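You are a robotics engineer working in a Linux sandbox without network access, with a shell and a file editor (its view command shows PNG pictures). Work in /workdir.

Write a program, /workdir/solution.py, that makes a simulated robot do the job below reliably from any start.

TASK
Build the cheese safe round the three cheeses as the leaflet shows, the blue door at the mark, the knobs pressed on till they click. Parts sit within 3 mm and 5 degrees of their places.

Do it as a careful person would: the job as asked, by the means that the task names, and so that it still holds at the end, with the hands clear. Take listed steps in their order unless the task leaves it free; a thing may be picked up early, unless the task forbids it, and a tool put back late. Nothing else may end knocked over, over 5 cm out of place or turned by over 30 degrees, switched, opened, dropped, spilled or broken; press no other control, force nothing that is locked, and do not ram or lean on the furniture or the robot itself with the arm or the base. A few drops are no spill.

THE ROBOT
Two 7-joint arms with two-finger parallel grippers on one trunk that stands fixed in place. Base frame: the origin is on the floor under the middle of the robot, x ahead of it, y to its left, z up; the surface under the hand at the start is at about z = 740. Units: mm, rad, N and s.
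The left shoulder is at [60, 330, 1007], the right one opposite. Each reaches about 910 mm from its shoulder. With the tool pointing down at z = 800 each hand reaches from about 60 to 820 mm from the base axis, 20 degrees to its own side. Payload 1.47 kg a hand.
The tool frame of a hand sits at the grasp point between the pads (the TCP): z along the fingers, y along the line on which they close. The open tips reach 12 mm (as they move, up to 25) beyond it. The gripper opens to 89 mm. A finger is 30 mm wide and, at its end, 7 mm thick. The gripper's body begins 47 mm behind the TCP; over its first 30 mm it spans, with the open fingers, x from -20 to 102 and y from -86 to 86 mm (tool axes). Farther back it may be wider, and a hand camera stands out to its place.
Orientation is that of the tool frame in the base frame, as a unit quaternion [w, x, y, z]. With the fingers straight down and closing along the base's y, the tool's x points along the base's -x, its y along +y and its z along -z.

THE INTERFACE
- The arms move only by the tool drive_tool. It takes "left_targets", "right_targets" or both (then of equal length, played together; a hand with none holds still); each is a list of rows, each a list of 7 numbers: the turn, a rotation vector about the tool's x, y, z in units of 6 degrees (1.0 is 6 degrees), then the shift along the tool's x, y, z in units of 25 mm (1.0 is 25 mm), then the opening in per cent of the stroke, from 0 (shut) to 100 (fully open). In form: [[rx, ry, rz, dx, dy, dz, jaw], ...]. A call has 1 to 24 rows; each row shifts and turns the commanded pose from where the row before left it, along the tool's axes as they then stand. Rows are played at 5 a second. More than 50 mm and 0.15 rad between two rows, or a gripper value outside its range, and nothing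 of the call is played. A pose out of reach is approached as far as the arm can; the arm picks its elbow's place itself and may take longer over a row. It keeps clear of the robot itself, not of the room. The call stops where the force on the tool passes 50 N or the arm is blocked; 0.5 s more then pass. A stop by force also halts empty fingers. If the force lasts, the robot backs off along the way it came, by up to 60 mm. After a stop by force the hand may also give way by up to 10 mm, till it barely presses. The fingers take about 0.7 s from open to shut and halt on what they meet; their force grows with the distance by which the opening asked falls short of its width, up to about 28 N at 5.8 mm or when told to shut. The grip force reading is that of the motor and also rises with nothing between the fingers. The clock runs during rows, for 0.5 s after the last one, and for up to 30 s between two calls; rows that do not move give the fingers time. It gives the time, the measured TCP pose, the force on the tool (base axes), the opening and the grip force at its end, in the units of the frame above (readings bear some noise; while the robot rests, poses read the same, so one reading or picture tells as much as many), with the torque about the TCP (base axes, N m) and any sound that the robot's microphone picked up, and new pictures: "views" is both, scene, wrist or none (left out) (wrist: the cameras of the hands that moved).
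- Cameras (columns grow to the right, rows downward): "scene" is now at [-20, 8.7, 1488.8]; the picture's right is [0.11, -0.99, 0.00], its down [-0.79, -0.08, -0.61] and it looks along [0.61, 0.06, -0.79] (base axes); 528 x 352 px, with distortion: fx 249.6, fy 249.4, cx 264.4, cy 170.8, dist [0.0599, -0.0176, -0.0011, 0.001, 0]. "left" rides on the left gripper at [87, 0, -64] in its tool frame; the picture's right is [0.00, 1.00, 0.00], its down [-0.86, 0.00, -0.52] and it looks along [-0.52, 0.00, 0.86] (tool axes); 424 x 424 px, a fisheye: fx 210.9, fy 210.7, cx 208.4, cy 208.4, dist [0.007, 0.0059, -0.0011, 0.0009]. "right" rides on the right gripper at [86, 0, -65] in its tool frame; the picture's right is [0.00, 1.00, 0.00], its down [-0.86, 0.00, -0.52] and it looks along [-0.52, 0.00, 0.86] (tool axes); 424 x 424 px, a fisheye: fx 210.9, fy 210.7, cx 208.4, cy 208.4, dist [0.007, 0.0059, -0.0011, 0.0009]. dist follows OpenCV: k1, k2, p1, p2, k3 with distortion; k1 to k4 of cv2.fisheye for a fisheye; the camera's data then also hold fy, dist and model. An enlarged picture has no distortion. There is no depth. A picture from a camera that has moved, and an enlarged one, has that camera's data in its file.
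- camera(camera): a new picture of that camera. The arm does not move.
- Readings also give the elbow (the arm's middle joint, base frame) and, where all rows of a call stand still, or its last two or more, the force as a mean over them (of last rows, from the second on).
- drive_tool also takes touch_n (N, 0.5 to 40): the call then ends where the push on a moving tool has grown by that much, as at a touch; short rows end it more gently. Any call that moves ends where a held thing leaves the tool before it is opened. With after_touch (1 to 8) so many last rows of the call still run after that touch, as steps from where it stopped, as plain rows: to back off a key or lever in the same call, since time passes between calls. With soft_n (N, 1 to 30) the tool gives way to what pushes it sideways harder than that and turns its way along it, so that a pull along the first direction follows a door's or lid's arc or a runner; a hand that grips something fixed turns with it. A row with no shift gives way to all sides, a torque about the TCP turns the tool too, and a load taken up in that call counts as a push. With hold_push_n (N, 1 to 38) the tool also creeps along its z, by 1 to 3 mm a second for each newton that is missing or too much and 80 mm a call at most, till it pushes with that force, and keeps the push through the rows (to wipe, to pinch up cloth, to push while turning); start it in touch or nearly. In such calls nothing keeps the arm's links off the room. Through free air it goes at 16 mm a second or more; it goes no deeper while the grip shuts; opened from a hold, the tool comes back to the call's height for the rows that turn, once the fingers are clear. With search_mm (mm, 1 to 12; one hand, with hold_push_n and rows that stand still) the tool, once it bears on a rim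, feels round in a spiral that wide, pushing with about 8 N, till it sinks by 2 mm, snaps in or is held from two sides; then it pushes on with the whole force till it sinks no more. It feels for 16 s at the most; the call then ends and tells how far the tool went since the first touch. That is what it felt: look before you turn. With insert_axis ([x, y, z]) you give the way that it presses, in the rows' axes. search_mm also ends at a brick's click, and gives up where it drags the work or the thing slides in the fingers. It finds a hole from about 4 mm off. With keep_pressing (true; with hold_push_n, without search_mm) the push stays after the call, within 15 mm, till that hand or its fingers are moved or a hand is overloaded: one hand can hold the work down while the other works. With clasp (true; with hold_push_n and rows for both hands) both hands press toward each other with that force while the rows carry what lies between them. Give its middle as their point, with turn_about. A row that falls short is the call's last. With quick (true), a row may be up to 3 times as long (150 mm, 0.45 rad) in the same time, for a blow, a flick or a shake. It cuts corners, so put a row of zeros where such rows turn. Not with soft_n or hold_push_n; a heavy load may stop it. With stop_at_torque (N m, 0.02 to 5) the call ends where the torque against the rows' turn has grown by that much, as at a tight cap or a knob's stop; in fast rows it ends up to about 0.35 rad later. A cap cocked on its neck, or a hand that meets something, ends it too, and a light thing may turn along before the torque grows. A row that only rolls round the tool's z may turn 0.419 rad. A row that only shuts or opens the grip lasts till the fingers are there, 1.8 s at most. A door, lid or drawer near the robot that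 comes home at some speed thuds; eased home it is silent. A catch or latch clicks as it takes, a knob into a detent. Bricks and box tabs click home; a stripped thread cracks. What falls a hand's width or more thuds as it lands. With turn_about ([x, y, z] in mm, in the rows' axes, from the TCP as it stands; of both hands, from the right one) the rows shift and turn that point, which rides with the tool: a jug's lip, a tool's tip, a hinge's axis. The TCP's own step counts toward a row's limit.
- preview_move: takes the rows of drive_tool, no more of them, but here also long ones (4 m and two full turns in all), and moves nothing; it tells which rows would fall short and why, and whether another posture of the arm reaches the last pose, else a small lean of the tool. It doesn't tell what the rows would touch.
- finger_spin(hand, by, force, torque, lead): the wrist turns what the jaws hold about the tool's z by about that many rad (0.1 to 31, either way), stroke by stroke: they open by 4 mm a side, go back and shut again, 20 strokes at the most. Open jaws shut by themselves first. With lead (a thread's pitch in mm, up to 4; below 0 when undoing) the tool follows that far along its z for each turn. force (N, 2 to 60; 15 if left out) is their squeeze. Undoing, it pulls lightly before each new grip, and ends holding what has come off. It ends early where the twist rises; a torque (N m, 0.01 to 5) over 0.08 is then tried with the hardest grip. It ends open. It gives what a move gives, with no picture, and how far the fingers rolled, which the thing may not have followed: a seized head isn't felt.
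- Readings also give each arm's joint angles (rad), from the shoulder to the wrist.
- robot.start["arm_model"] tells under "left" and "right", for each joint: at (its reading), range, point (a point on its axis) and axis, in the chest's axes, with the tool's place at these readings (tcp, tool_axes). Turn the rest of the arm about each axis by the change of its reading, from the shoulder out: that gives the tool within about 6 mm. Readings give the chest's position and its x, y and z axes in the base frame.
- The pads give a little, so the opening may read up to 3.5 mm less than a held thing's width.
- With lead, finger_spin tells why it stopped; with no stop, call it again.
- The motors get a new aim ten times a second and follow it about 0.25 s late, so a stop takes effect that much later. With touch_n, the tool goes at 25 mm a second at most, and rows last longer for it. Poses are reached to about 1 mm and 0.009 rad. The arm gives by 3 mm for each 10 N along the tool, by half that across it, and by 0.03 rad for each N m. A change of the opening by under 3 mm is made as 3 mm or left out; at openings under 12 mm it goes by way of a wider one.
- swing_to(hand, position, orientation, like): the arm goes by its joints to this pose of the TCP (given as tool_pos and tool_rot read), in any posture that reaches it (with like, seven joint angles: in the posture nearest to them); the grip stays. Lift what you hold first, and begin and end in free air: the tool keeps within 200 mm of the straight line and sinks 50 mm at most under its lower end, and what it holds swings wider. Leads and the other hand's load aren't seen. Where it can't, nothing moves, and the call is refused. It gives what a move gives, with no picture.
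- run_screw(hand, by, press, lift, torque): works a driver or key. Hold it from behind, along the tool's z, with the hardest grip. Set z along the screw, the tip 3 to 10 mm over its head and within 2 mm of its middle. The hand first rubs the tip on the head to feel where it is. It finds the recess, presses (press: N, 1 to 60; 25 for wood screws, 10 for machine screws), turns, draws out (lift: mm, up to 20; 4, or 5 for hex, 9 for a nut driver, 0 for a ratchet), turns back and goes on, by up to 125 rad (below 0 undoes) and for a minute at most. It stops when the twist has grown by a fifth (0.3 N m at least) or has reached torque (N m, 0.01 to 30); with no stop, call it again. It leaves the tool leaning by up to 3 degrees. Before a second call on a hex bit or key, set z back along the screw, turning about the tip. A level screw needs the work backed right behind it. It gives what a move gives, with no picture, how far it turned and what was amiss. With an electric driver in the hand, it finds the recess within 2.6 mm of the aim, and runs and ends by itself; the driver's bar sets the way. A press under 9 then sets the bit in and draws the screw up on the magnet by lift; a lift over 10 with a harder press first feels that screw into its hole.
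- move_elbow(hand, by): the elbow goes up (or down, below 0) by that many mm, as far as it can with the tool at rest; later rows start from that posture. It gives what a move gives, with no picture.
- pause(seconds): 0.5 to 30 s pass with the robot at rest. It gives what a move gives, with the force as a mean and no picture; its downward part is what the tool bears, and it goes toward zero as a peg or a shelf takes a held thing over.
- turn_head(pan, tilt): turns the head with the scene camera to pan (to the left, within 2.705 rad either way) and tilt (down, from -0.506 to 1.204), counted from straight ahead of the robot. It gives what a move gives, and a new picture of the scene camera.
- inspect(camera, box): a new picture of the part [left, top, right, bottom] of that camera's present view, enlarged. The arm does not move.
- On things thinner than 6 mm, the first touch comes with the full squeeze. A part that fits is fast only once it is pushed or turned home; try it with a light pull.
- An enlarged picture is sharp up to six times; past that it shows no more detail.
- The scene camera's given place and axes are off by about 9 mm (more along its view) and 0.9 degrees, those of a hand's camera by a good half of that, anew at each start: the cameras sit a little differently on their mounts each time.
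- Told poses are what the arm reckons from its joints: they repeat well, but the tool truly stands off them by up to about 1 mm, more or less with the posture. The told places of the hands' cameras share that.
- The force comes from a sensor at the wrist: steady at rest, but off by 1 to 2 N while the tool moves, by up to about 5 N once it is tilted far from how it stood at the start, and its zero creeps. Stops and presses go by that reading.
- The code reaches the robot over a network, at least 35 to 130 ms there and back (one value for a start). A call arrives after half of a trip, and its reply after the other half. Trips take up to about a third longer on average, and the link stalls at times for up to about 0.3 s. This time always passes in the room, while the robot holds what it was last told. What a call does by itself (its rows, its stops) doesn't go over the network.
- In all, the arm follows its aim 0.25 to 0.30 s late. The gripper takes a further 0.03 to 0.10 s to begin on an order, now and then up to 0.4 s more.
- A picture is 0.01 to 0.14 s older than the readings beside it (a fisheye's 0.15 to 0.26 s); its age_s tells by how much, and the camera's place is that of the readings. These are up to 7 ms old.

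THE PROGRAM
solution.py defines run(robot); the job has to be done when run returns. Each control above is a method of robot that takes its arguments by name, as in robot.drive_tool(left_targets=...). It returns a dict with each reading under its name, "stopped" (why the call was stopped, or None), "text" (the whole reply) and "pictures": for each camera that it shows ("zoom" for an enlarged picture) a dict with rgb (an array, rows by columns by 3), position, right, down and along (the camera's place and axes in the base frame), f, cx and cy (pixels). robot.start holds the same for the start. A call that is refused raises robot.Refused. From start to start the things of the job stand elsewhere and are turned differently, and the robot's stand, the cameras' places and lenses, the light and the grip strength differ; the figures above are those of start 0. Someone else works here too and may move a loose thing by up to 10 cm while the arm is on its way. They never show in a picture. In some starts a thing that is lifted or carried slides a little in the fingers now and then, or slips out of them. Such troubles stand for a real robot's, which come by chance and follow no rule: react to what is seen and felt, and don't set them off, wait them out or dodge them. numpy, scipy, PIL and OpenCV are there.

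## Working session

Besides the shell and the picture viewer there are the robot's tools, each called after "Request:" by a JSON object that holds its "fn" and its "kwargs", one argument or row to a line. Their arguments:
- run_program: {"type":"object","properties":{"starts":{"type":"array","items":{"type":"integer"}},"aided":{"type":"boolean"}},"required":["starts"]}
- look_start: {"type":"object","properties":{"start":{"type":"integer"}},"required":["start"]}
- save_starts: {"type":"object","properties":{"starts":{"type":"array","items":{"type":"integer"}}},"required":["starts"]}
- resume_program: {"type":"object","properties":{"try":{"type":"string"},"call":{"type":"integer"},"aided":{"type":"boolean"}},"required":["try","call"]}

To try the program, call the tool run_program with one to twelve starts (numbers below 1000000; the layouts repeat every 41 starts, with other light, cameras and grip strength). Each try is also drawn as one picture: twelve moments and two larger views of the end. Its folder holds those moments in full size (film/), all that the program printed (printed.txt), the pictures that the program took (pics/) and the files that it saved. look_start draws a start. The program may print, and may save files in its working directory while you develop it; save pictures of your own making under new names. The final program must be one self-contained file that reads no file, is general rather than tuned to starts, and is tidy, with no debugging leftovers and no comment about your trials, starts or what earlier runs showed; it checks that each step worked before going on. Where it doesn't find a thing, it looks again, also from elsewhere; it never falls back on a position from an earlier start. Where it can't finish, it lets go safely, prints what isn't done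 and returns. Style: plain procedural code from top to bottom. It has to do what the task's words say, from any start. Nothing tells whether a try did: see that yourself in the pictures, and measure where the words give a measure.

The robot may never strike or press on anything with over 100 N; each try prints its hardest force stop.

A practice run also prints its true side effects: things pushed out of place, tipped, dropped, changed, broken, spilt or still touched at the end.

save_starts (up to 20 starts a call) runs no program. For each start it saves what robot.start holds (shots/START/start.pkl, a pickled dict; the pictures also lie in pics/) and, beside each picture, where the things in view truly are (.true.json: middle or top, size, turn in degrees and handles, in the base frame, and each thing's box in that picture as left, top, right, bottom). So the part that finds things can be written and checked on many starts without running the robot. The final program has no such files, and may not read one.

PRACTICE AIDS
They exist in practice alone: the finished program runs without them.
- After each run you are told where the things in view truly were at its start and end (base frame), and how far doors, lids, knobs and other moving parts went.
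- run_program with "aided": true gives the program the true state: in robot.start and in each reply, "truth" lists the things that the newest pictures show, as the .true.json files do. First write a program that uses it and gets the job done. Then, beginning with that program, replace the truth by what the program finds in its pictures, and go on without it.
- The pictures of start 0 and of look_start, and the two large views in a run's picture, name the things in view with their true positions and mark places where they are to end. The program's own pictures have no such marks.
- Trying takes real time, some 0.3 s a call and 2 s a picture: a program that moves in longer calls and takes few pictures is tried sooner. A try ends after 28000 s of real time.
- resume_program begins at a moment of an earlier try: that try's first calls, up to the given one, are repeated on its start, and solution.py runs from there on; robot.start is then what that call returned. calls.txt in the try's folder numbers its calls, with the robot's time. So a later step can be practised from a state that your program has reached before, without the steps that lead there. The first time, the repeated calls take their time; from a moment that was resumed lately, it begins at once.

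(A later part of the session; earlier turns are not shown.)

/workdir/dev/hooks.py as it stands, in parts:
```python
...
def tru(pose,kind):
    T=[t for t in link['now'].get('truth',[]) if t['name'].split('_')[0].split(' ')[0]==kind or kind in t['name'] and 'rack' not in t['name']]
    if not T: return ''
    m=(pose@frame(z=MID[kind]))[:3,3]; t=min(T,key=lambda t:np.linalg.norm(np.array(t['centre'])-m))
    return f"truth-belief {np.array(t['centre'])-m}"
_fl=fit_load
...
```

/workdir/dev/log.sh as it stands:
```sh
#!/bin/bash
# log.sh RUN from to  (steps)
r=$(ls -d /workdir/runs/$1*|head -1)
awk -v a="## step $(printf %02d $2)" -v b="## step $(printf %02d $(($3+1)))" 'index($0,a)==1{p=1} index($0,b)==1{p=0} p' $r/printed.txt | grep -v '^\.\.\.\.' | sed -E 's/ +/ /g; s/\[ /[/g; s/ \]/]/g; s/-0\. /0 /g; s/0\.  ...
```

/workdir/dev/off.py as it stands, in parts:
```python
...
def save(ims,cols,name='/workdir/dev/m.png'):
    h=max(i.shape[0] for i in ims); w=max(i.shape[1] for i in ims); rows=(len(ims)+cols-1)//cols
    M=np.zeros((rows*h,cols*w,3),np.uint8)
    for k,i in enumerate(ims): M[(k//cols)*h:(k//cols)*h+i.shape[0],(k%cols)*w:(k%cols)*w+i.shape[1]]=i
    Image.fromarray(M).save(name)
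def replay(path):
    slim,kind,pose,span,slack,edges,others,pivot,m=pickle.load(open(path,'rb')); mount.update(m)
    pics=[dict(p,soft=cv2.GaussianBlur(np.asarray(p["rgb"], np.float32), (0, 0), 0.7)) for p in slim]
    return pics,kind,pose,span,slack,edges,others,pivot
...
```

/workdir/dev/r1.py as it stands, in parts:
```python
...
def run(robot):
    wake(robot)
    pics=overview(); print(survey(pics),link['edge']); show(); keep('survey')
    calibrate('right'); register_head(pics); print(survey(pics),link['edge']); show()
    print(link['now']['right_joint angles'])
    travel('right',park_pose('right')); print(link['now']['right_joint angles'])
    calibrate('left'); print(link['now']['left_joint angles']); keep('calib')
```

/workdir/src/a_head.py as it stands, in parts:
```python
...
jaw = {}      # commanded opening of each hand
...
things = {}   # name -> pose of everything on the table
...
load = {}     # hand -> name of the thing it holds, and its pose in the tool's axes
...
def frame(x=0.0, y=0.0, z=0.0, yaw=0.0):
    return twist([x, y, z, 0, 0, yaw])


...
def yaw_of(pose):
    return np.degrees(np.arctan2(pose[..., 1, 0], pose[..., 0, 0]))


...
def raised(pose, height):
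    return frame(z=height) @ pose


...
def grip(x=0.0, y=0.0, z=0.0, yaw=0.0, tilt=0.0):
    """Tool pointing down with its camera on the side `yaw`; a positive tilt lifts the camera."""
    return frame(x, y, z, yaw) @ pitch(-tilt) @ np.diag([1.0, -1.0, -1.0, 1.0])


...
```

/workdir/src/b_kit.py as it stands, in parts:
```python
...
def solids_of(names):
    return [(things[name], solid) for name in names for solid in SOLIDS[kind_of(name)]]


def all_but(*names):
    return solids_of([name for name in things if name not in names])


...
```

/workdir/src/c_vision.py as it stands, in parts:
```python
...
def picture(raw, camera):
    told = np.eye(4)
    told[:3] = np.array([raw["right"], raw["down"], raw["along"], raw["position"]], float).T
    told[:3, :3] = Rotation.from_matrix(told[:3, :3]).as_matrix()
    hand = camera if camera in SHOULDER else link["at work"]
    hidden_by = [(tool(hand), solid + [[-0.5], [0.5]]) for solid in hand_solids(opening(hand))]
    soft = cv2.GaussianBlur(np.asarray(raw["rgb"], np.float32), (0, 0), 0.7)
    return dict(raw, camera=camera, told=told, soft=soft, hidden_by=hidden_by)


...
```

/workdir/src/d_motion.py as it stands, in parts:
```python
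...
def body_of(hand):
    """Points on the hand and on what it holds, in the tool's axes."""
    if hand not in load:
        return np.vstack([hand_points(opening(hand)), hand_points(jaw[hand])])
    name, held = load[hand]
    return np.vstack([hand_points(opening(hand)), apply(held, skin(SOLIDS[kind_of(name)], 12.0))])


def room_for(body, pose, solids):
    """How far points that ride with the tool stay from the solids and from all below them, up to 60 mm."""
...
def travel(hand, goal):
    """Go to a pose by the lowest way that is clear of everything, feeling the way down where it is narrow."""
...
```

Request:
{"fn": "run_program", "kwargs": {
  "starts": [0,7,9],
  "aided": true
}}

```text
start 0: the program ran to its end; ended at 834 s after 561 calls; force stops 0; side effects: none; picture: runs/032_start0/film.png
truly, at the start (base frame, mm): cheese safe base middle [722.0, -12.0, 757.0], turned 105.0 degrees; small round cheese middle [464.0, -150.0, 758.0], turned 167.0 degrees; small round cheese middle [502.0, -291.0, 758.0], turned -84.0 degrees; small round cheese middle [472.0, -370.0, 758.0], turned -168.0 degrees; grooved post middle [523.0, 276.0, 831.0], turned -91.0 degrees; grooved post middle [522.0, 216.0, 831.0], turned -91.0 degrees; grooved post middle [521.0, 156.0, 831.0], turned 89.0 degrees; grooved post middle [520.0, 96.0, 831.0], turned -1.0 degrees; gauze panel middle [688.0, 324.0, 810.0], turned -127.0 degrees; gauze panel middle [722.0, 299.0, 810.0], turned -127.0 degrees; gauze panel middle [755.0, 273.0, 810.0], turned -127.0 degrees; sliding door panel middle [790.0, 247.0, 829.0], turned -127.0 degrees; cheese safe roof middle [755.0, -371.0, 757.0], turned -164.0 degrees; post knob middle [538.0, -17.0, 750.0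], turned 158.0 degrees; post knob middle [433.0, 140.0, 750.0], turned 163.0 degrees; post knob middle [539.0, -70.0, 750.0], turned 62.0 degrees
truly, at the end (base frame, mm): cheese safe base middle [530.0, -69.0, 757.0], turned 90.0 degrees; small round cheese middle [562.0, -33.0, 788.0], turned 137.0 degrees; small round cheese middle [562.0, -105.0, 788.0], turned -84.0 degrees; small round cheese middle [499.0, -69.0, 788.0], turned 148.0 degrees; grooved post middle [610.0, 11.0, 838.0], turned 180.0 degrees; grooved post middle [450.0, -149.0, 838.0], turned 0.0 degrees; grooved post middle [450.0, 11.0, 837.0], turned -90.0 degrees; grooved post middle [610.0, -149.0, 838.0], turned 90.0 degrees; gauze panel middle [530.0, -149.0, 834.0], turned -180.0 degrees; gauze panel middle [530.0, 11.0, 834.0], turned -180.0 degrees; gauze panel middle [450.0, -69.0, 834.0], turned 90.0 degrees; sliding door panel middle [790.0, 247.0, 829.0], turned -127.0 degrees; cheese safe roof middle [529.0, -69.0, 917.0], turned 90.0 degrees; post knob middle [446.0, -153.0, 921.0], turned 129.0 degrees; post knob middle [614.0, -153.0, 921.0], turned 162.0 degrees; post knob middle [478.0, -129.0, 919.0], turned 35.0 degrees
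..............................................................................................................................
.......................................................................................................................................................................................................................................................................................................................................................................................................................................................................................................................................................................................................................................................................................................................................................................................................................................................................................................................................................................................................................................
.......................................................................................................................................................................................................................................................................................................................................................................................................................................................................................................................................................................................................................................................................................................................................................................................................................................................................................................................................................................................................................................
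== end 833.6 real 1366 fitted 14 troubles [(349, 'the panel does not go down its grooves'), (514, 'the knob slipped out of the fingers'), (523, 'no hand can take a knob to its place'), (532, 'no hand can take a knob to its place'), (541, 'no hand can take a knob to its place'), (550, 'no hand can take a knob to its place'), (559, 'no hand can take a knob to its place')]

start 7: the program ran to its end; ended at 719 s after 479 calls; force stops 0; side effects: none; picture: runs/032_start7/film.png
truly, at the start (base frame, mm): cheese safe base middle [659.0, 78.0, 757.0], turned -139.0 degrees; small round cheese middle [432.0, -143.0, 758.0], turned 122.0 degrees; small round cheese middle [477.0, -235.0, 758.0], turned -80.0 degrees; small round cheese middle [448.0, -362.0, 758.0], turned -122.0 degrees; grooved post middle [550.0, 503.0, 831.0], turned -88.0 degrees; grooved post middle [552.0, 443.0, 831.0], turned -88.0 degrees; grooved post middle [553.0, 383.0, 831.0], turned 92.0 degrees; grooved post middle [555.0, 323.0, 831.0], turned 2.0 degrees; gauze panel middle [669.0, 356.0, 810.0], turned -97.0 degrees; gauze panel middle [711.0, 350.0, 810.0], turned -97.0 degrees; gauze panel middle [752.0, 345.0, 810.0], turned -97.0 degrees; sliding door panel middle [796.0, 339.0, 829.0], turned -97.0 degrees; cheese safe roof middle [666.0, -281.0, 757.0], turned 29.0 degrees; post knob middle [482.0, 95.0, 750.0], turned -178.0 degrees; post knob middle [463.0, 131.0, 750.0], turned 7.0 degrees; post knob middle [464.0, 50.0, 750.0], turned -134.0 degrees
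truly, at the end (base frame, mm): cheese safe base middle [549.0, 101.0, 757.0], turned -164.0 degrees; small round cheese middle [558.0, 71.0, 788.0], turned 123.0 degrees; small round cheese middle [576.0, 142.0, 788.0], turned -79.0 degrees; small round cheese middle [506.0, 122.0, 788.0], turned 179.0 degrees; grooved post middle [648.0, 45.0, 837.0], turned 104.0 degrees; grooved post middle [605.0, 199.0, 837.0], turned -163.0 degrees; grooved post middle [450.0, 157.0, 837.0], turned -74.0 degrees; grooved post middle [493.0, 3.0, 837.0], turned 16.0 degrees; gauze panel middle [627.0, 123.0, 834.0], turned -74.0 degrees; gauze panel middle [569.0, 25.0, 834.0], turned 15.0 degrees; gauze panel middle [471.0, 80.0, 834.0], turned -74.0 degrees; sliding door panel middle [796.0, 339.0, 829.0], turned -97.0 degrees; cheese safe roof middle [666.0, -281.0, 757.0], turned 29.0 degrees; post knob middle [555.0, -476.0, 750.0], turned -178.0 degrees; post knob middle [518.0, -415.0, 750.0], turned -53.0 degrees; post knob middle [470.0, -475.0, 750.0], turned -164.0 degrees
................................................................................................
.......................................................................................................................................................................................................................................................................................................................................................................................................................................................................................................................................................................................................................................................................................................................................................................................................................................................................................................................................................................................................................................
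.......................................................................................................................................................................................................................................................................................................................................................................................................................................................................................................................................................................................................................................................................................................................................................................................................................................................................................................................................................................................................................................
== end 718.5 real 1157 fitted 10 troubles [(151, 'the base is not where it was'), (158, 'the base is not where it was'), (432, 'no hand can take a roof to its place'), (441, 'no hand can take a roof to its place'), (450, 'no hand can take a roof to its place'), (459, 'no hand can take a roof to its place'), (468, 'no hand can take a roof to its place'), (477, 'no hand can take a roof to its place')]

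start 9: the program ran to its end; ended at 865 s after 592 calls; force stops 0; side effects: none; picture: runs/032_start9/film.png
truly, at the start (base frame, mm): cheese safe base middle [733.0, -3.0, 757.0], turned 41.0 degrees; small round cheese middle [462.0, -101.0, 758.0], turned -40.0 degrees; small round cheese middle [541.0, -326.0, 758.0], turned -147.0 degrees; small round cheese middle [654.0, -511.0, 758.0], turned -124.0 degrees; grooved post middle [561.0, 382.0, 831.0], turned -96.0 degrees; grooved post middle [554.0, 323.0, 831.0], turned -96.0 degrees; grooved post middle [547.0, 263.0, 831.0], turned 84.0 degrees; grooved post middle [540.0, 203.0, 831.0], turned -6.0 degrees; gauze panel middle [656.0, 321.0, 810.0], turned -108.0 degrees; gauze panel middle [696.0, 308.0, 810.0], turned -108.0 degrees; gauze panel middle [736.0, 295.0, 810.0], turned -108.0 degrees; sliding door panel middle [778.0, 281.0, 829.0], turned -108.0 degrees; cheese safe roof middle [729.0, -335.0, 757.0], turned -5.0 degrees; post knob middle [493.0, -36.0, 750.0], turned -147.0 degrees; post knob middle [512.0, 132.0, 750.0], turned 36.0 degrees; post knob middle [554.0, 39.0, 750.0], turned 16.0 degrees
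truly, at the end (base frame, mm): cheese safe base middle [581.0, 30.0, 757.0], turned 90.0 degrees; small round cheese middle [613.0, -6.0, 788.0], turned -40.0 degrees; small round cheese middle [613.0, 67.0, 788.0], turned -132.0 degrees; small round cheese middle [550.0, 31.0, 788.0], turned -154.0 degrees; grooved post middle [661.0, 110.0, 838.0], turned 180.0 degrees; grooved post middle [501.0, 111.0, 837.0], turned -90.0 degrees; grooved post middle [501.0, -50.0, 837.0], turned 0.0 degrees; grooved post middle [661.0, -51.0, 837.0], turned 90.0 degrees; gauze panel middle [581.0, -50.0, 834.0], turned 180.0 degrees; gauze panel middle [581.0, 110.0, 834.0], turned 180.0 degrees; gauze panel middle [501.0, 31.0, 834.0], turned -90.0 degrees; sliding door panel middle [661.0, 29.0, 853.0], turned -90.0 degrees; cheese safe roof middle [581.0, 29.0, 917.0], turned 90.0 degrees; post knob middle [665.0, -55.0, 921.0], turned -102.0 degrees; post knob middle [497.0, 115.0, 921.0], turned -40.0 degrees; post knob middle [497.0, -54.0, 921.0], turned -28.0 degrees
........................................................................................................................................................................................................................................................................................................................................................................................................................
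.......................................................................................................................................................................................................................................................................................................................................................................................................................................................................................................................................................................................................................................................................................................................................................................................................................................................................................................................................................................................................................................
.......................................................................................................................................................................................................................................................................................................................................................................................................................................................................................................................................................................................................................................................................................................................................................................................................................................................................................................................................................................................................................................
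== end 864.8 real 1406 fitted 16 troubles [(431, 'the right hand was stopped on its way')]
```

```bash
cd /workdir; for s in 0 7 9; do echo "--- $s"; grep -E "(hand|head|edge)#" runs/032_start$s/printed.txt | grep -E "post|panel|door|roof" | sed -E 's/ +/ /g; s/\[ /[/g; s/ \]/]/g; s/truth-belief/T/' | cut -c1-130; done
```

```text
--- 0
 [207] hand#86 post 4 slid [-2.85 0.75 -0.05 0.38 0.33 0.01] merit 0.92 T [0.36 -0.13 0.02]
 [239] hand#96 post 1 slid [-0.8 -0.43 0.75 -0.53 -0.26 0.05] merit 0.97 T [0.58 -0.09 -0.35]
 [259] hand#103 post 2 slid [-2.09 1.27 0.03 0.71 0.08 -0.28] merit 0.95 T [0.36 0.1 -0.07]
 [280] hand#110 post 3 slid [-0.67 0.92 0.73 -0.43 0.08 0.07] merit 0.97 T [0.59 -0.87 0.83]
 [300] head#117 panel 1 slid [-0.27 -0.65 -0.04 0.46 -0.26 0.37] merit 0.99 T [-0.79 0.92 -0.56]
 [303] edge#118 panel 1 slid [-0.28 0.75 -0. 0.02 0. 0.24] merit 0.87 T [-0.54 -0.79 -0.59]
 [334] head#127 panel 2 slid [0.29 0.91 -0.86 0.07 0.23 0.01] merit 0.99 T [0.25 0.47 -0.66]
 [337] edge#128 panel 2 slid [-0.22 -0.57 -0. -0.09 -0. 0.02] merit 0.81 T [0.91 -0.94 -1.26]
 [352] head#133 panel 2 slid [-1.81 -0.12 2.64 -0.02 0.25 0.12] merit 0.99 T [0.84 0.11 -2.12]
 [355] edge#134 panel 2 slid [0.23 0.27 0. 0.11 0. -0.21] merit 0.85 T [0.85 -0.5 -1.73]
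 [389] head#143 panel 3 slid [-1.3 -0.28 1.01 -0.42 0.07 0.46] merit 0.99 T [-1.09 0.29 0.4]
 [392] edge#144 panel 3 slid [-0.01 0.06 -0. -0.07 -0. -0.18] merit 0.27 T [-0.68 0.8 0.91]
 [410] edge#149 panel 3 slid [-0.4 -0.7 0. 0.19 -0. -0.41] merit 0.71 T [-0.33 0.42 -0.09]
 [435] hand#159 roof slid [-1.19 -0.12 -0.47 0.14 0.2 0.03] merit 0.96 T [-0.4 -0.26 -0.97]
--- 7
 [220] hand#87 post 1 slid [1.42 0.35 0.36 -0.31 0.78 0.13] merit 0.94 T [0.03 1.47 0.35]
 [253] hand#97 post 2 slid [0.62 0.96 2.02 0.09 -0.27 0.41] merit 0.89 T [0.05 1.07 0.53]
 [273] hand#104 post 4 slid [-0.59 0.31 0.63 -0.34 0.08 -0.08] merit 0.92 T [0.65 0.65 0.84]
 [303] hand#114 post 3 slid [1.26 0.42 0.63 -0.39 0.35 0.14] merit 0.96 T [0.1 1.21 0.23]
 [324] head#121 panel 1 slid [-1.37 0.02 6.87 0.33 1.15 0.25] merit 0.97 T [0.02 -0.09 -0.23]
 [327] edge#122 panel 1 slid [0.16 0.07 -0. -0.52 -0. 0.05] merit 0.77 T [0.86 1.07 0.53]
 [360] head#131 panel 2 slid [-0.15 0.5 1.33 0.07 0. 0.33] merit 0.97 T [-1.4 0.29 1.72]
 [363] edge#132 panel 2 slid [0.06 -0.1 0. -0.39 -0. -0.14] merit 0.59 T [-1.59 0.18 1.63]
 [395] head#141 panel 3 slid [-1.51 -0.18 0.66 0.28 0.04 0.02] merit 0.98 T [0.19 -0.27 -0.13]
 [398] edge#142 panel 3 slid [-0.15 -0.28 0. -0.48 -0. 0.05] merit 0.85 T [0.05 -0.18 0.67]
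 [411] edge#147 panel 3 slid [0.04 -0.04 -0. 0.07 0. -0.08] merit 0.85 T [0.24 0.21 0.76]
--- 9
 [230] hand#88 post 4 slid [-1.07 1.05 0.61 -0.06 0.48 -0.31] merit 0.92 T [0.31 0.69 1.4]
 [258] hand#98 post 1 slid [0.44 -0.29 0.17 0.03 -0. -0.04] merit 0.98 T [-0.05 -0.24 0.47]
 [280] hand#105 post 3 slid [0.92 0.48 0.28 0.39 -0.01 -0.13] merit 0.97 T [-0.04 0.66 0.68]
 [300] hand#112 post 2 slid [0.13 0.16 0.18 0.14 0.1 0.05] merit 0.97 T [0.2 -0.05 0.57]
 [320] head#119 panel 1 slid [0. 0.53 0.03 0.03 0.09 0.2] merit 0.99 T [-0.56 -0.36 -0.26]
 [323] edge#120 panel 1 slid [-0.01 0.05 -0. 0.19 0. -0.24] merit 0.89 T [-0.6 -0.22 0.13]
 [351] head#129 panel 2 slid [0.7 -0.01 -0.05 0.15 -0.04 0.35] merit 0.92 T [-0.44 -0.72 0.15]
 [354] edge#130 panel 2 slid [-0.26 0.45 -0. -0.05 -0. -0.14] merit 0.93 T [0.03 0.36 0.15]
 [384] head#139 panel 3 slid [-0.49 0.23 0.26 0.25 -0.02 -0.49] merit 0.86 T [-0.47 0.24 -0.4]
 [387] edge#140 panel 3 slid [-0.43 -0.57 0. -0.06 0. 0.03] merit 0.84 T [-1.36 -0.34 -0.44]
 [419] hand#154 roof slid [0.73 -0.13 0.02 0.08 -0.02 0.15] merit 0.93 T [-0.17 -0.3 0.41]
 [558] hand#182 door slid [-0.07 0.16 -1.52 0.4 0.22 -0.08] merit 0.81 T [0.12 0.18 -1.68]
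```

```bash
cd /workdir && dev/log.sh 032_start0 12 12 | grep -v "fit#" | cut -c1-150; dev/log.sh 032_start0 19 19 | head -24; echo; dev/log.sh 032_start7 2 6 | grep -B8 -A6 TROUBLE | head -40;  grep -B7 -A3 TROUBLE runs/032_start9/printed.txt | cut -c1-200
```

```text
## step 12 install panel
 [374] grasp cost 13.5 left panel 3 at [754.06 273.67 746.] tilt 21
 [384] set_jaw t=582.0 ['left', 0.0] -> pos [729. 240.8 882.1] F [-0.4 -0.6 0.] w 6.0 g 27.2 
 [389] head#143 panel 3 slid [-1.3 -0.28 1.01 -0.42 0.07 0.46] merit 0.99 truth-belief [-1.09 0.29 0.4]
 [392] edge#144 panel 3 slid [-0.01 0.06 0 -0.07 0 -0.18] merit 0.27 truth-belief [-0.68 0.8 0.91]
 mouth [-0.64 0 130 0 0 -0.25] half 73.47
 [403] settle t=608.1 ['left'] -> pos [448.7 -20.3 1039.3] F [-1. -0.9 -0.6] w 6.0 g 27.2 miss [-1.02 0.53 -0.1] rot [-0.17 0.1 0.11]
 [404] dip t=609.6 ['left', 4.5] -> True pos [448.8 -20.7 1034.4] F [-1. -0.9 -0.7] w 6.0 g 26.9 
 [406] settle t=611.2 ['left'] -> pos [449.2 -20.8 1033.5] F [-1.2 -1.3 -0.8] w 6.0 g 27.2 miss [0.35 -0.01 0.26] rot [0.31 0.09 0.02]
 [410] edge#149 panel 3 slid [-0.4 -0.7 0 0.19 0 -0.41] merit 0.71 truth-belief [-0.33 0.42 -0.09]
 [410] dip t=614.4 ['left', 4.5] -> False pos [449.6 -20.3 1031.8] F [-0.7 -0.9 -0.3] w 6.0 g 27.5 
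 [411] settle t=615.4 ['left'] -> pos [449. -19.8 1033.7] F [-1. -1.1 -1.2] w 6.0 g 26.6 miss [-0.04 0.07 0.56] rot [-0.27 -0.23 -0.17]
 [412] dip t=616.7 ['left', 4.5] -> True pos [449.2 -20.1 1028.8] F [-1.1 -0.8 -0.5] w 6.0 g 26.6 
 [415] lower t=625.4 ['left', 12.0] -> -0.45 pos [450.1 -27.5 906.] F [-1.2 0.1 5.8] w 6.0 g 27.3 
 [416] set_jaw t=626.9 ['left', 28.0] -> pos [449.9 -27.6 906.] F [-0.9 -1. -0.6] w 28.0 g 0.0 
== 12: call 419 t=629.0 real 1038 q [1.28 0.1 -0.64]
## step 19 install knob
 [485] grasp cost 4.8 right knob 1 at [516. -452. 740.] tilt 0
 [488] fit#170 knob d[-2.32 -0.4 0 0 0 0.] share 0.91 at [516.68 -450.9 740.] 0.0
 [491] set_jaw t=750.3 ['right', 0.0] -> pos [516.6 -450.6 768.9] F [0.2 -0.2 -0.1] w 18.8 g 27.8 
 [495] hand#171 knob 1 slid [-1.29 -0.13 0.41 0.17 0 0.] merit 0.93 truth-belief [0.55 0.83 0.31]
 [497] fit#172 roof d[-0.39 0 0 0 0 0.02] share 0.83 at [529.69 -69.24 900.] 90.1
 [497] fit#173 roof d[-0.39 0.01 0 0 0 0.03] share 0.83 at [529.69 -69.24 900.] 90.1
 [499] settle t=760.3 ['right'] -> pos [446.6 -154.2 954.] F [0.2 -0.2 -0.2] w 18.8 g 28.0 miss [0.49 0.03 -0.69] rot [-0.05 -0.08 -0.02]
 [500] lower t=762.0 ['right', 4.0] -> 1.19 pos [447. -154. 940.5] F [-0.5 -0.1 1.] w 18.8 g 27.7 
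 [501] set_jaw t=763.2 ['right', 42.0] -> pos [447. -154.1 940.4] F [-0.2 -0.3 0.] w 41.6 g 0.0 
== 19: call 502 t=764.3 real 1240 q [-0.08 -0.18 0.48]

## step 05 install cheese
 [137] grasp cost 3.3 right cheese 1 at [447. -363. 740.] tilt 0
 [140] fit#52 cheese d[0.26 1.05 0 0 0 0.] share 0.79 at [447.26 -361.95 740.] 0.0
 [143] set_jaw t=229.2 ['right', 0.0] -> pos [446.5 -362. 770.7] F [0.6 -0.4 0.] w 49.2 g 23.6 
 [147] hand#53 cheese 1 slid [-1.26 -0.51 -0.06 -0.41 0 0.12] merit 0.79 truth-belief [1.34 -0.76 -1.27]
 [149] fit#54 base d[-0.68 -0.17 0 0 0 0.05] share 0.51 at [549.17 100.79 740.] -164.6
 [149] fit#55 base d[-0.68 -0.17 0 0 0 0.05] share 0.51 at [549.18 100.79 740.] -164.6
 [151] follow base False [548.56 100.45] -> [548.56 100.45]
!! [151] t=239.6 TROUBLE ('the base is not where it was',) in locate < sight < put_cheese < install < persist < persist
 [154] hand#56 cheese 1 slid [0.16 -0.15 -0.24 0.16 0 0.59] merit 0.84 truth-belief [1.09 -0.79 -1.4]
 [156] fit#57 base d[-1.02 -0.48 0 0 0 0.05] share 0.53 at [549.42 101.18 740.] -164.6
 [156] fit#58 base d[-1.02 -0.48 0 0 0 0.05] share 0.53 at [549.42 101.18 740.] -164.6
 [158] follow base False [548.56 100.45] -> [548.56 100.45]
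!! [158] t=247.6 TROUBLE ('the base is not where it was',) in locate < sight < put_cheese < install < persist < persist
 [161] hand#59 cheese 1 slid [0.28 0.09 0.1 -0.02 0 0.12] merit 0.88 truth-belief [1.61 -1.12 -0.1]
 [162] settle t=256.5 ['right'] -> pos [447.4 -363. 795.8] F [0 -0.2 -1.] w 49.2 g 23.5 miss [-0.56 0 -0.3] rot [0.31 -0.29 0.15]
 [163] lower t=258.8 ['right', 4.0] -> 0.2 pos [447.3 -362.6 770.7] F [-0.2 0 0.6] w 49.2 g 23.3 
 [164] set_jaw t=260.1 ['right', 68.0] -> pos [447.3 -362.5 770.7] F [-0.2 0 -0.2] w 68.0 g 0.0 
 [174] follow base False [548.56 100.45] -> [548.56 100.45]
 [174] follow roof False [665.41 -281.53] -> [665.41 -281.53]
  [422] set_jaw t=625.9 ['right', 40.0] ->  pos [581.4  28.4 937.5] F [-0.2  0.2 -0.2] w 39.4 g 0.1 
  [426] fit#155 roof d[-0.35 -0.12  0.    0.    0.    0.12] share 0.99 at [580.88  29.67 900.  ] 90.1
  [426] fit#156 roof d[-0.35 -0.12  0.    0.    0.    0.12] share 0.99 at [580.89  29.67 900.  ] 90.1
== 14: call 426 t=630.0 real 1014 q [0.4  0.8  0.66]
## step 15 install knob
  [426] grasp cost 5.7 right knob 3 at [ 588. -164.  740.] tilt 0
  [429] fit#157 knob d[1.72 0.83 0.   0.   0.   0.  ] share 0.89 at [ 588.22 -163.17  740.  ] 0.0
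!! [431] t=640.6 TROUBLE ('the right hand was stopped on its way',) in travel < pick_up < install < persist < persist < build
  [441] follow base False [580.16  28.78] -> [580.16  28.78]
  [441] follow post rack False [550.97 292.72] -> [550.97 292.72]
  [441] follow panel rack True [716.71 301.59] -> [695.71 298.59]
```

```bash
cd /workdir && dev/log.sh 032_start0 21 21 | head -16; dev/log.sh 032_start0 11 11 | grep -v "fit#" | head -22 | cut -c1-150; ls runs/032_start0/pics | tail -62 | head -14; grep -E "^ *51[0-6] " runs/032_start0/calls.txt
```

```text
## step 21 install knob
 [506] grasp cost 4.5 right knob 4 at [480 -512. 740.] tilt 0
 [509] fit#174 knob d[1. -0.15 0 0 0 0.] share 0.92 at [481. -510.65 740.] 0.0
 [512] set_jaw t=780.2 ['right', 0.0] -> pos [481.6 -510.9 768.3] F [-0.3 -0.4 0.2] w 18.8 g 28.1 
 [514] drive_tool t=785.5 stopped=stopped in row 18 (right hand): the held thing left the tool; the commanded pose is now the measured one []
!! [514] t=785.5 TROUBLE ('the knob slipped out of the fingers',) in check_load < drive < travel < hover < bring < put_knob
 [523] follow base False [529.18 -70.07] -> [529.18 -70.07]
 [523] follow post rack False [519.39 185.78] -> [519.39 185.78]
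 [523] follow panel rack False [737.49 286.77] -> [737.49 286.77]
!! [523] t=792.2 TROUBLE ('no hand can take a knob to its place',) in pick_up < install < persist < persist < build < run
 [532] follow base False [529.18 -70.07] -> [529.18 -70.07]
 [532] follow post rack False [519.39 185.78] -> [519.39 185.78]
 [532] follow panel rack False [737.49 286.77] -> [737.49 286.77]
!! [532] t=800.5 TROUBLE ('no hand can take a knob to its place',) in pick_up < install < persist < persist < build < run
 [541] follow base False [529.18 -70.07] -> [529.18 -70.07]
 [541] follow post rack False [519.39 185.78] -> [519.39 185.78]
## step 11 install panel
 [321] grasp cost 5.0 left panel 2 at [720.42 299.42 746.] tilt 0
 [330] set_jaw t=501.8 ['left', 0.0] -> pos [720.6 298.8 877.9] F [-0.4 -0.2 -0.4] w 6.0 g 26.5 
 [334] head#127 panel 2 slid [0.29 0.91 -0.86 0.07 0.23 0.01] merit 0.99 truth-belief [0.25 0.47 -0.66]
 [337] edge#128 panel 2 slid [-0.22 -0.57 0 -0.09 0 0.02] merit 0.81 truth-belief [0.91 -0.94 -1.26]
 mouth [-0.36 0 130 0 0 0.08] half 73.1
 [343] settle t=519.6 ['left'] -> pos [525.7 11.6 1034.9] F [-0.6 -0.6 -0.8] w 6.0 g 28.2 miss [0.59 0.31 0.33] rot [0.06 -0.3 0.19]
 [344] dip t=520.8 ['left', 4.5] -> True pos [525.6 11.3 1030.9] F [-0.3 -0.2 -0.2] w 6.0 g 27.0 
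 [345] settle t=521.7 ['left'] -> pos [523.5 11.3 1029.7] F [-0.6 -0.3 -0.5] w 6.0 g 27.2 miss [0.5 0.33 -0.04] rot [0.06 0.2 0.07]
 [346] dip t=522.9 ['left', 4.5] -> True pos [523.4 11.3 1025.1] F [-0.7 -0.3 -0.8] w 6.0 g 27.1 
 [349] lower t=531.9 ['left', 12.0] -> 4.46 pos [528.5 11. 905.5] F [-0.9 -0.6 0.1] w 6.0 g 27.3 
!! [349] t=531.9 TROUBLE ('the panel does not go down its grooves',) in slide_home < put_panel < install < persist < persist < build
 [352] head#133 panel 2 slid [-1.81 -0.12 2.64 -0.02 0.25 0.12] merit 0.99 truth-belief [0.84 0.11 -2.12]
 [355] edge#134 panel 2 slid [0.23 0.27 0 0.11 0 -0.21] merit 0.85 truth-belief [0.85 -0.5 -1.73]
 mouth [-0.19 -0.55 130 0 0 0.23] half 72.95
 [361] settle t=549.0 ['left'] -> pos [526.6 11.4 1039.1] F [-0.3 -0.5 -0.6] w 6.0 g 26.7 miss [0.69 -0.13 -0.74] rot [-0.02 0.07 0.1]
 [362] dip t=550.2 ['left', 4.5] -> True pos [526.5 11.7 1034.5] F [-0.6 -0.6 -0.6] w 6.0 g 27.0 
 [366] settle t=553.5 ['left'] -> pos [524.7 12.3 1032.9] F [-0.6 -0.6 -0.8] w 6.0 g 27.6 miss [-0.22 -0.17 -0.45] rot [0.44 0.11 -0.01]
 [367] dip t=554.7 ['left', 4.5] -> True pos [524.9 12.2 1028.2] F [-0.5 -0.7 -1.] w 6.0 g 27.1 
 [370] lower t=563.4 ['left', 12.0] -> 1.93 pos [530.7 10.9 905.6] F [-2.9 -0.2 7.2] w 6.0 g 26.9 
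 [371] set_jaw t=565.0 ['left', 28.0] -> pos [530.7 10.8 905.6] F [-0.9 -0.6 -0.4] w 28.0 g 0.0 
== 11: call 374 t=567.2 real 941 q [1.02 0.39 -0.51]
573_zoom.json
573_zoom.png
574_zoom.json
574_zoom.png
575_zoom.json
575_zoom.png
578_scene.json
578_scene.png
579_zoom.json
579_zoom.png
580_zoom.json
580_zoom.png
581_zoom.json
581_zoom.png
510 776.7 s drive_tool
511 779.0 s drive_tool
512 780.2 s drive_tool
513 781.4 s drive_tool
514 785.5 s drive_tool
515 790.2 s drive_tool
516 791.0 s swing_to
```

```bash
cd /workdir && cat > dev/sv.py <<'EOF'
# sv.py RUN CALL idx... : show survey pictures
exec(open('/workdir/dev/off.py').read())
P=pickle.load(open(glob.glob(f'/workdir/runs/{sys.argv[1]}*/survey{int(sys.argv[2]):03d}.pkl')[0],'rb'))
save([np.asarray(P[int(i)]['rgb']) for i in sys.argv[3:]],2)
EOF
ls runs/032_start0/survey*; python dev/sv.py 032_start0 523 0 2 5 1; tail -8 runs/032_start0/printed.txt | cut -c1-900 | grep -v '^\.\.\.' | head -3
```

```text
runs/032_start0/survey009.pkl
runs/032_start0/survey523.pkl
runs/032_start0/survey532.pkl
runs/032_start0/survey541.pkl
runs/032_start0/survey550.pkl
runs/032_start0/survey559.pkl
  [559] follow panel rack False [737.49 286.77] -> [737.49 286.77]
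!! [559] t=826.2 TROUBLE ('no hand can take a knob to its place',) in pick_up < install < persist < persist < build < run
Stopped because no hand can take a knob to its place. Not done: knob 4, door.
```

View /workdir/dev/m.png

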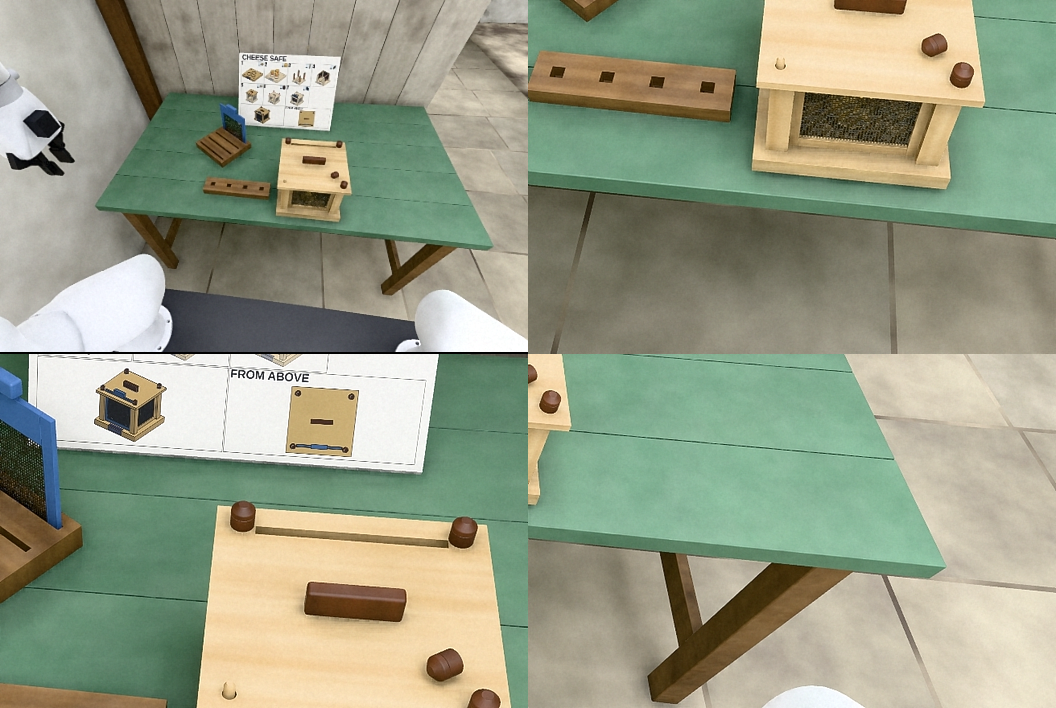

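```bash
cd /workdir; ls runs/032_start9 | grep -v -E "^(fit|held|state|survey|follow)"; grep -E "^ *4(2[6-9]|3[0-3]) " runs/032_start9/calls.txt; python - <<'EOF'
exec(open('/workdir/dev/off.py').read())
ims=[np.array(Image.open('/workdir/runs/032_start7/fit054.jpg'))]
pics,*_=replay('/workdir/runs/032_start9/fit157.pkl'); p=pics[0]; print(p['hidden_by'][0][0], yaw_of(p['hidden_by'][0][0]))
P=pickle.load(open('/workdir/runs/032_start9/survey441.pkl','rb'))
ims.append(np.asarray(P[6]['rgb']))
save(ims,2)
EOF
dev/log.sh 032_start9 15 15 | sed -n 4,16p
```

```text
calls.txt
film
film.png
pics
printed.txt
solution.py
426 630.1 s inspect
427 634.5 s drive_tool
428 635.6 s pause
429 635.6 s inspect
430 637.8 s drive_tool
431 640.6 s drive_tool
432 646.2 s drive_tool
433 647.6 s drive_tool
[[   0.87    0.5     0.    587.3 ]
 [   0.5    -0.87    0.   -163.2 ]
 [   0.      0.     -1.    808.7 ]
 [   0.      0.      0.      1.  ]] 30.017941979857127
!! [431] t=640.6 TROUBLE ('the right hand was stopped on its way',) in travel < pick_up < install < persist < persist < build
 [441] follow base False [580.16 28.78] -> [580.16 28.78]
 [441] follow post rack False [550.97 292.72] -> [550.97 292.72]
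 [441] follow panel rack True [716.71 301.59] -> [695.71 298.59]
 [441] grasp cost 6.0 right knob 4 at [528. -488. 740.] tilt 0
 [444] fit#158 knob d[0.45 0.16 0 0 0 0.] share 0.84 at [529.95 -487.84 740.] 0.0
 [447] set_jaw t=664.2 ['right', 0.0] -> pos [529.3 -488.1 768.3] F [-0.1 0.4 0.] w 18.7 g 28.1 
 [451] hand#159 knob 4 slid [-1.47 -0.37 0.91 -0.12 0 0.02] merit 0.92 truth-belief [1.76 0.26 1.22]
 [453] fit#160 roof d[-0.52 -0.18 0 0 0 -0.05] share 0.89 at [581.06 29.15 900.] 90.0
 [453] fit#161 roof d[-0.48 -0.17 0 0 0 -0.05] share 0.91 at [581.06 29.19 900.] 90.0
 [455] settle t=674.5 ['right'] -> pos [666.6 -55.1 952.5] F [0 0.5 -0.1] w 18.7 g 28.2 miss [-0.46 0.2 0.72] rot [-0.2 0.26 0.27]
 [456] lower t=676.2 ['right', 4.0] -> -0.02 pos [666.5 -54.5 939.2] F [-0.5 0.7 0.4] w 18.7 g 28.0 
 [457] set_jaw t=677.5 ['right', 42.0] -> pos [666.5 -54.5 939.2] F [-0.1 0.6 -0.1] w 41.5 g 0.0 
```

View /workdir/dev/m.png

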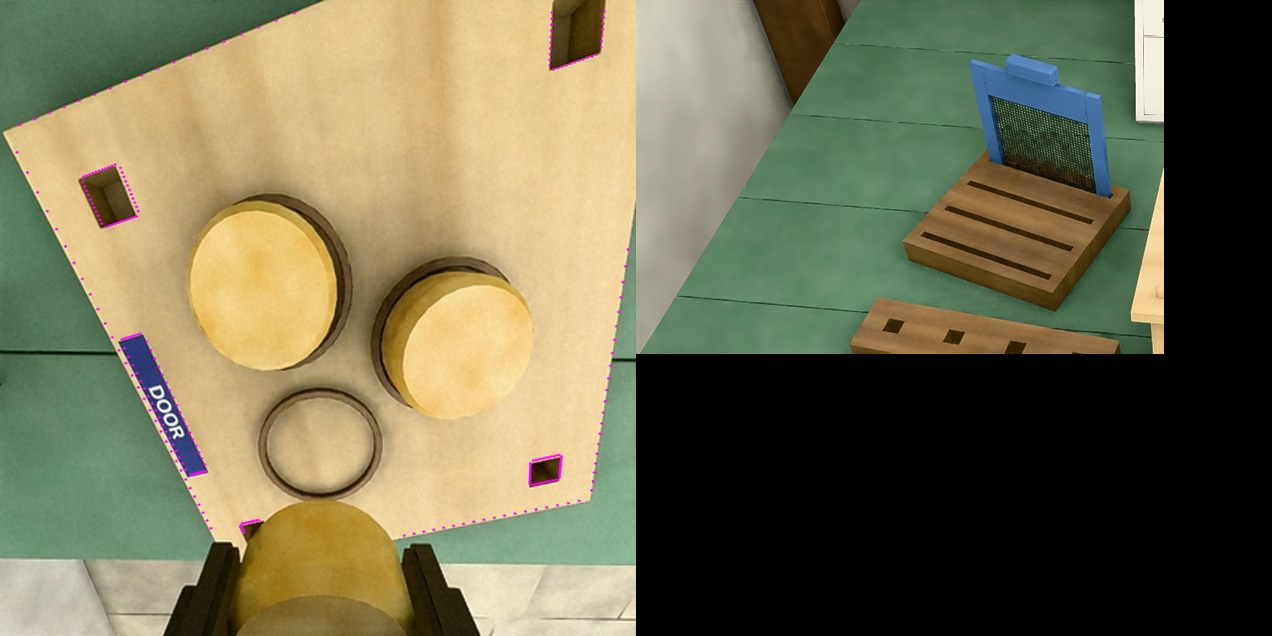

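```bash
cd /workdir && cat > dev/t16.py <<'EOF'
exec(open('/workdir/dev/off.py').read())
st=pickle.load(open('/workdir/runs/032_start9/state_14.pkl','rb'))
for k in('link','jaw','mount','things','seat','load'): globals()[k].update(st[k])
pics,*_=replay('/workdir/runs/032_start9/fit157.pkl'); T=pics[0]['hidden_by'][0][0]
tool=lambda h:T; opening=lambda h:42; jaw['right']=42
things['knob 3']=frame(588.22,-163.17,740)
def drive(h,poses,**k): print(k,[p[:3,3].round(0).tolist() for p in poses])
goal=grip(588.22,-163.17,T[2,3],30)
body=body_of('right')
for dz in(-40,0,20,45,75,110,150): print(dz,room_for(body,raised(T,dz),all_but()),room_for(body,raised(T,dz),solids_of(['roof'])))
try: travel('right',goal)
except Trouble as e: print(e)
print(st['link']['now']['right_joint angles'])
EOF
python dev/t16.py; cat runs/032_start9/pics/$(ls runs/032_start9/pics | grep -E "^4[23].*json" | sed -n 3p) | head -c 600
```

```text
-40 8.338858511497584 19.64956066028938
0 19.64956066028938 19.64956066028938
20 19.64956066028938 19.64956066028938
45 19.64956066028938 19.64956066028938
75 24.17262309149616 24.17262309149616
110 51.95529279889614 51.95529279889614
150 60.0 60.0
{} [[588.0, -163.0, 809.0]]
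{'touch_n': 8.0} []
[0.4, 0.796, 0.66, 0.553, -0.48, 1.874, -0.826]
{"position": [540.9, -109.9, 1096.1], "right": [-1.0, 0.0056, 0.0037], "down": [0.0064, 0.6086, 0.7935], "along": [0.0023, 0.7935, -0.6086], "f": 350.9, "cx": 213.8, "cy": 220.9, "age_s": 0.195}
```

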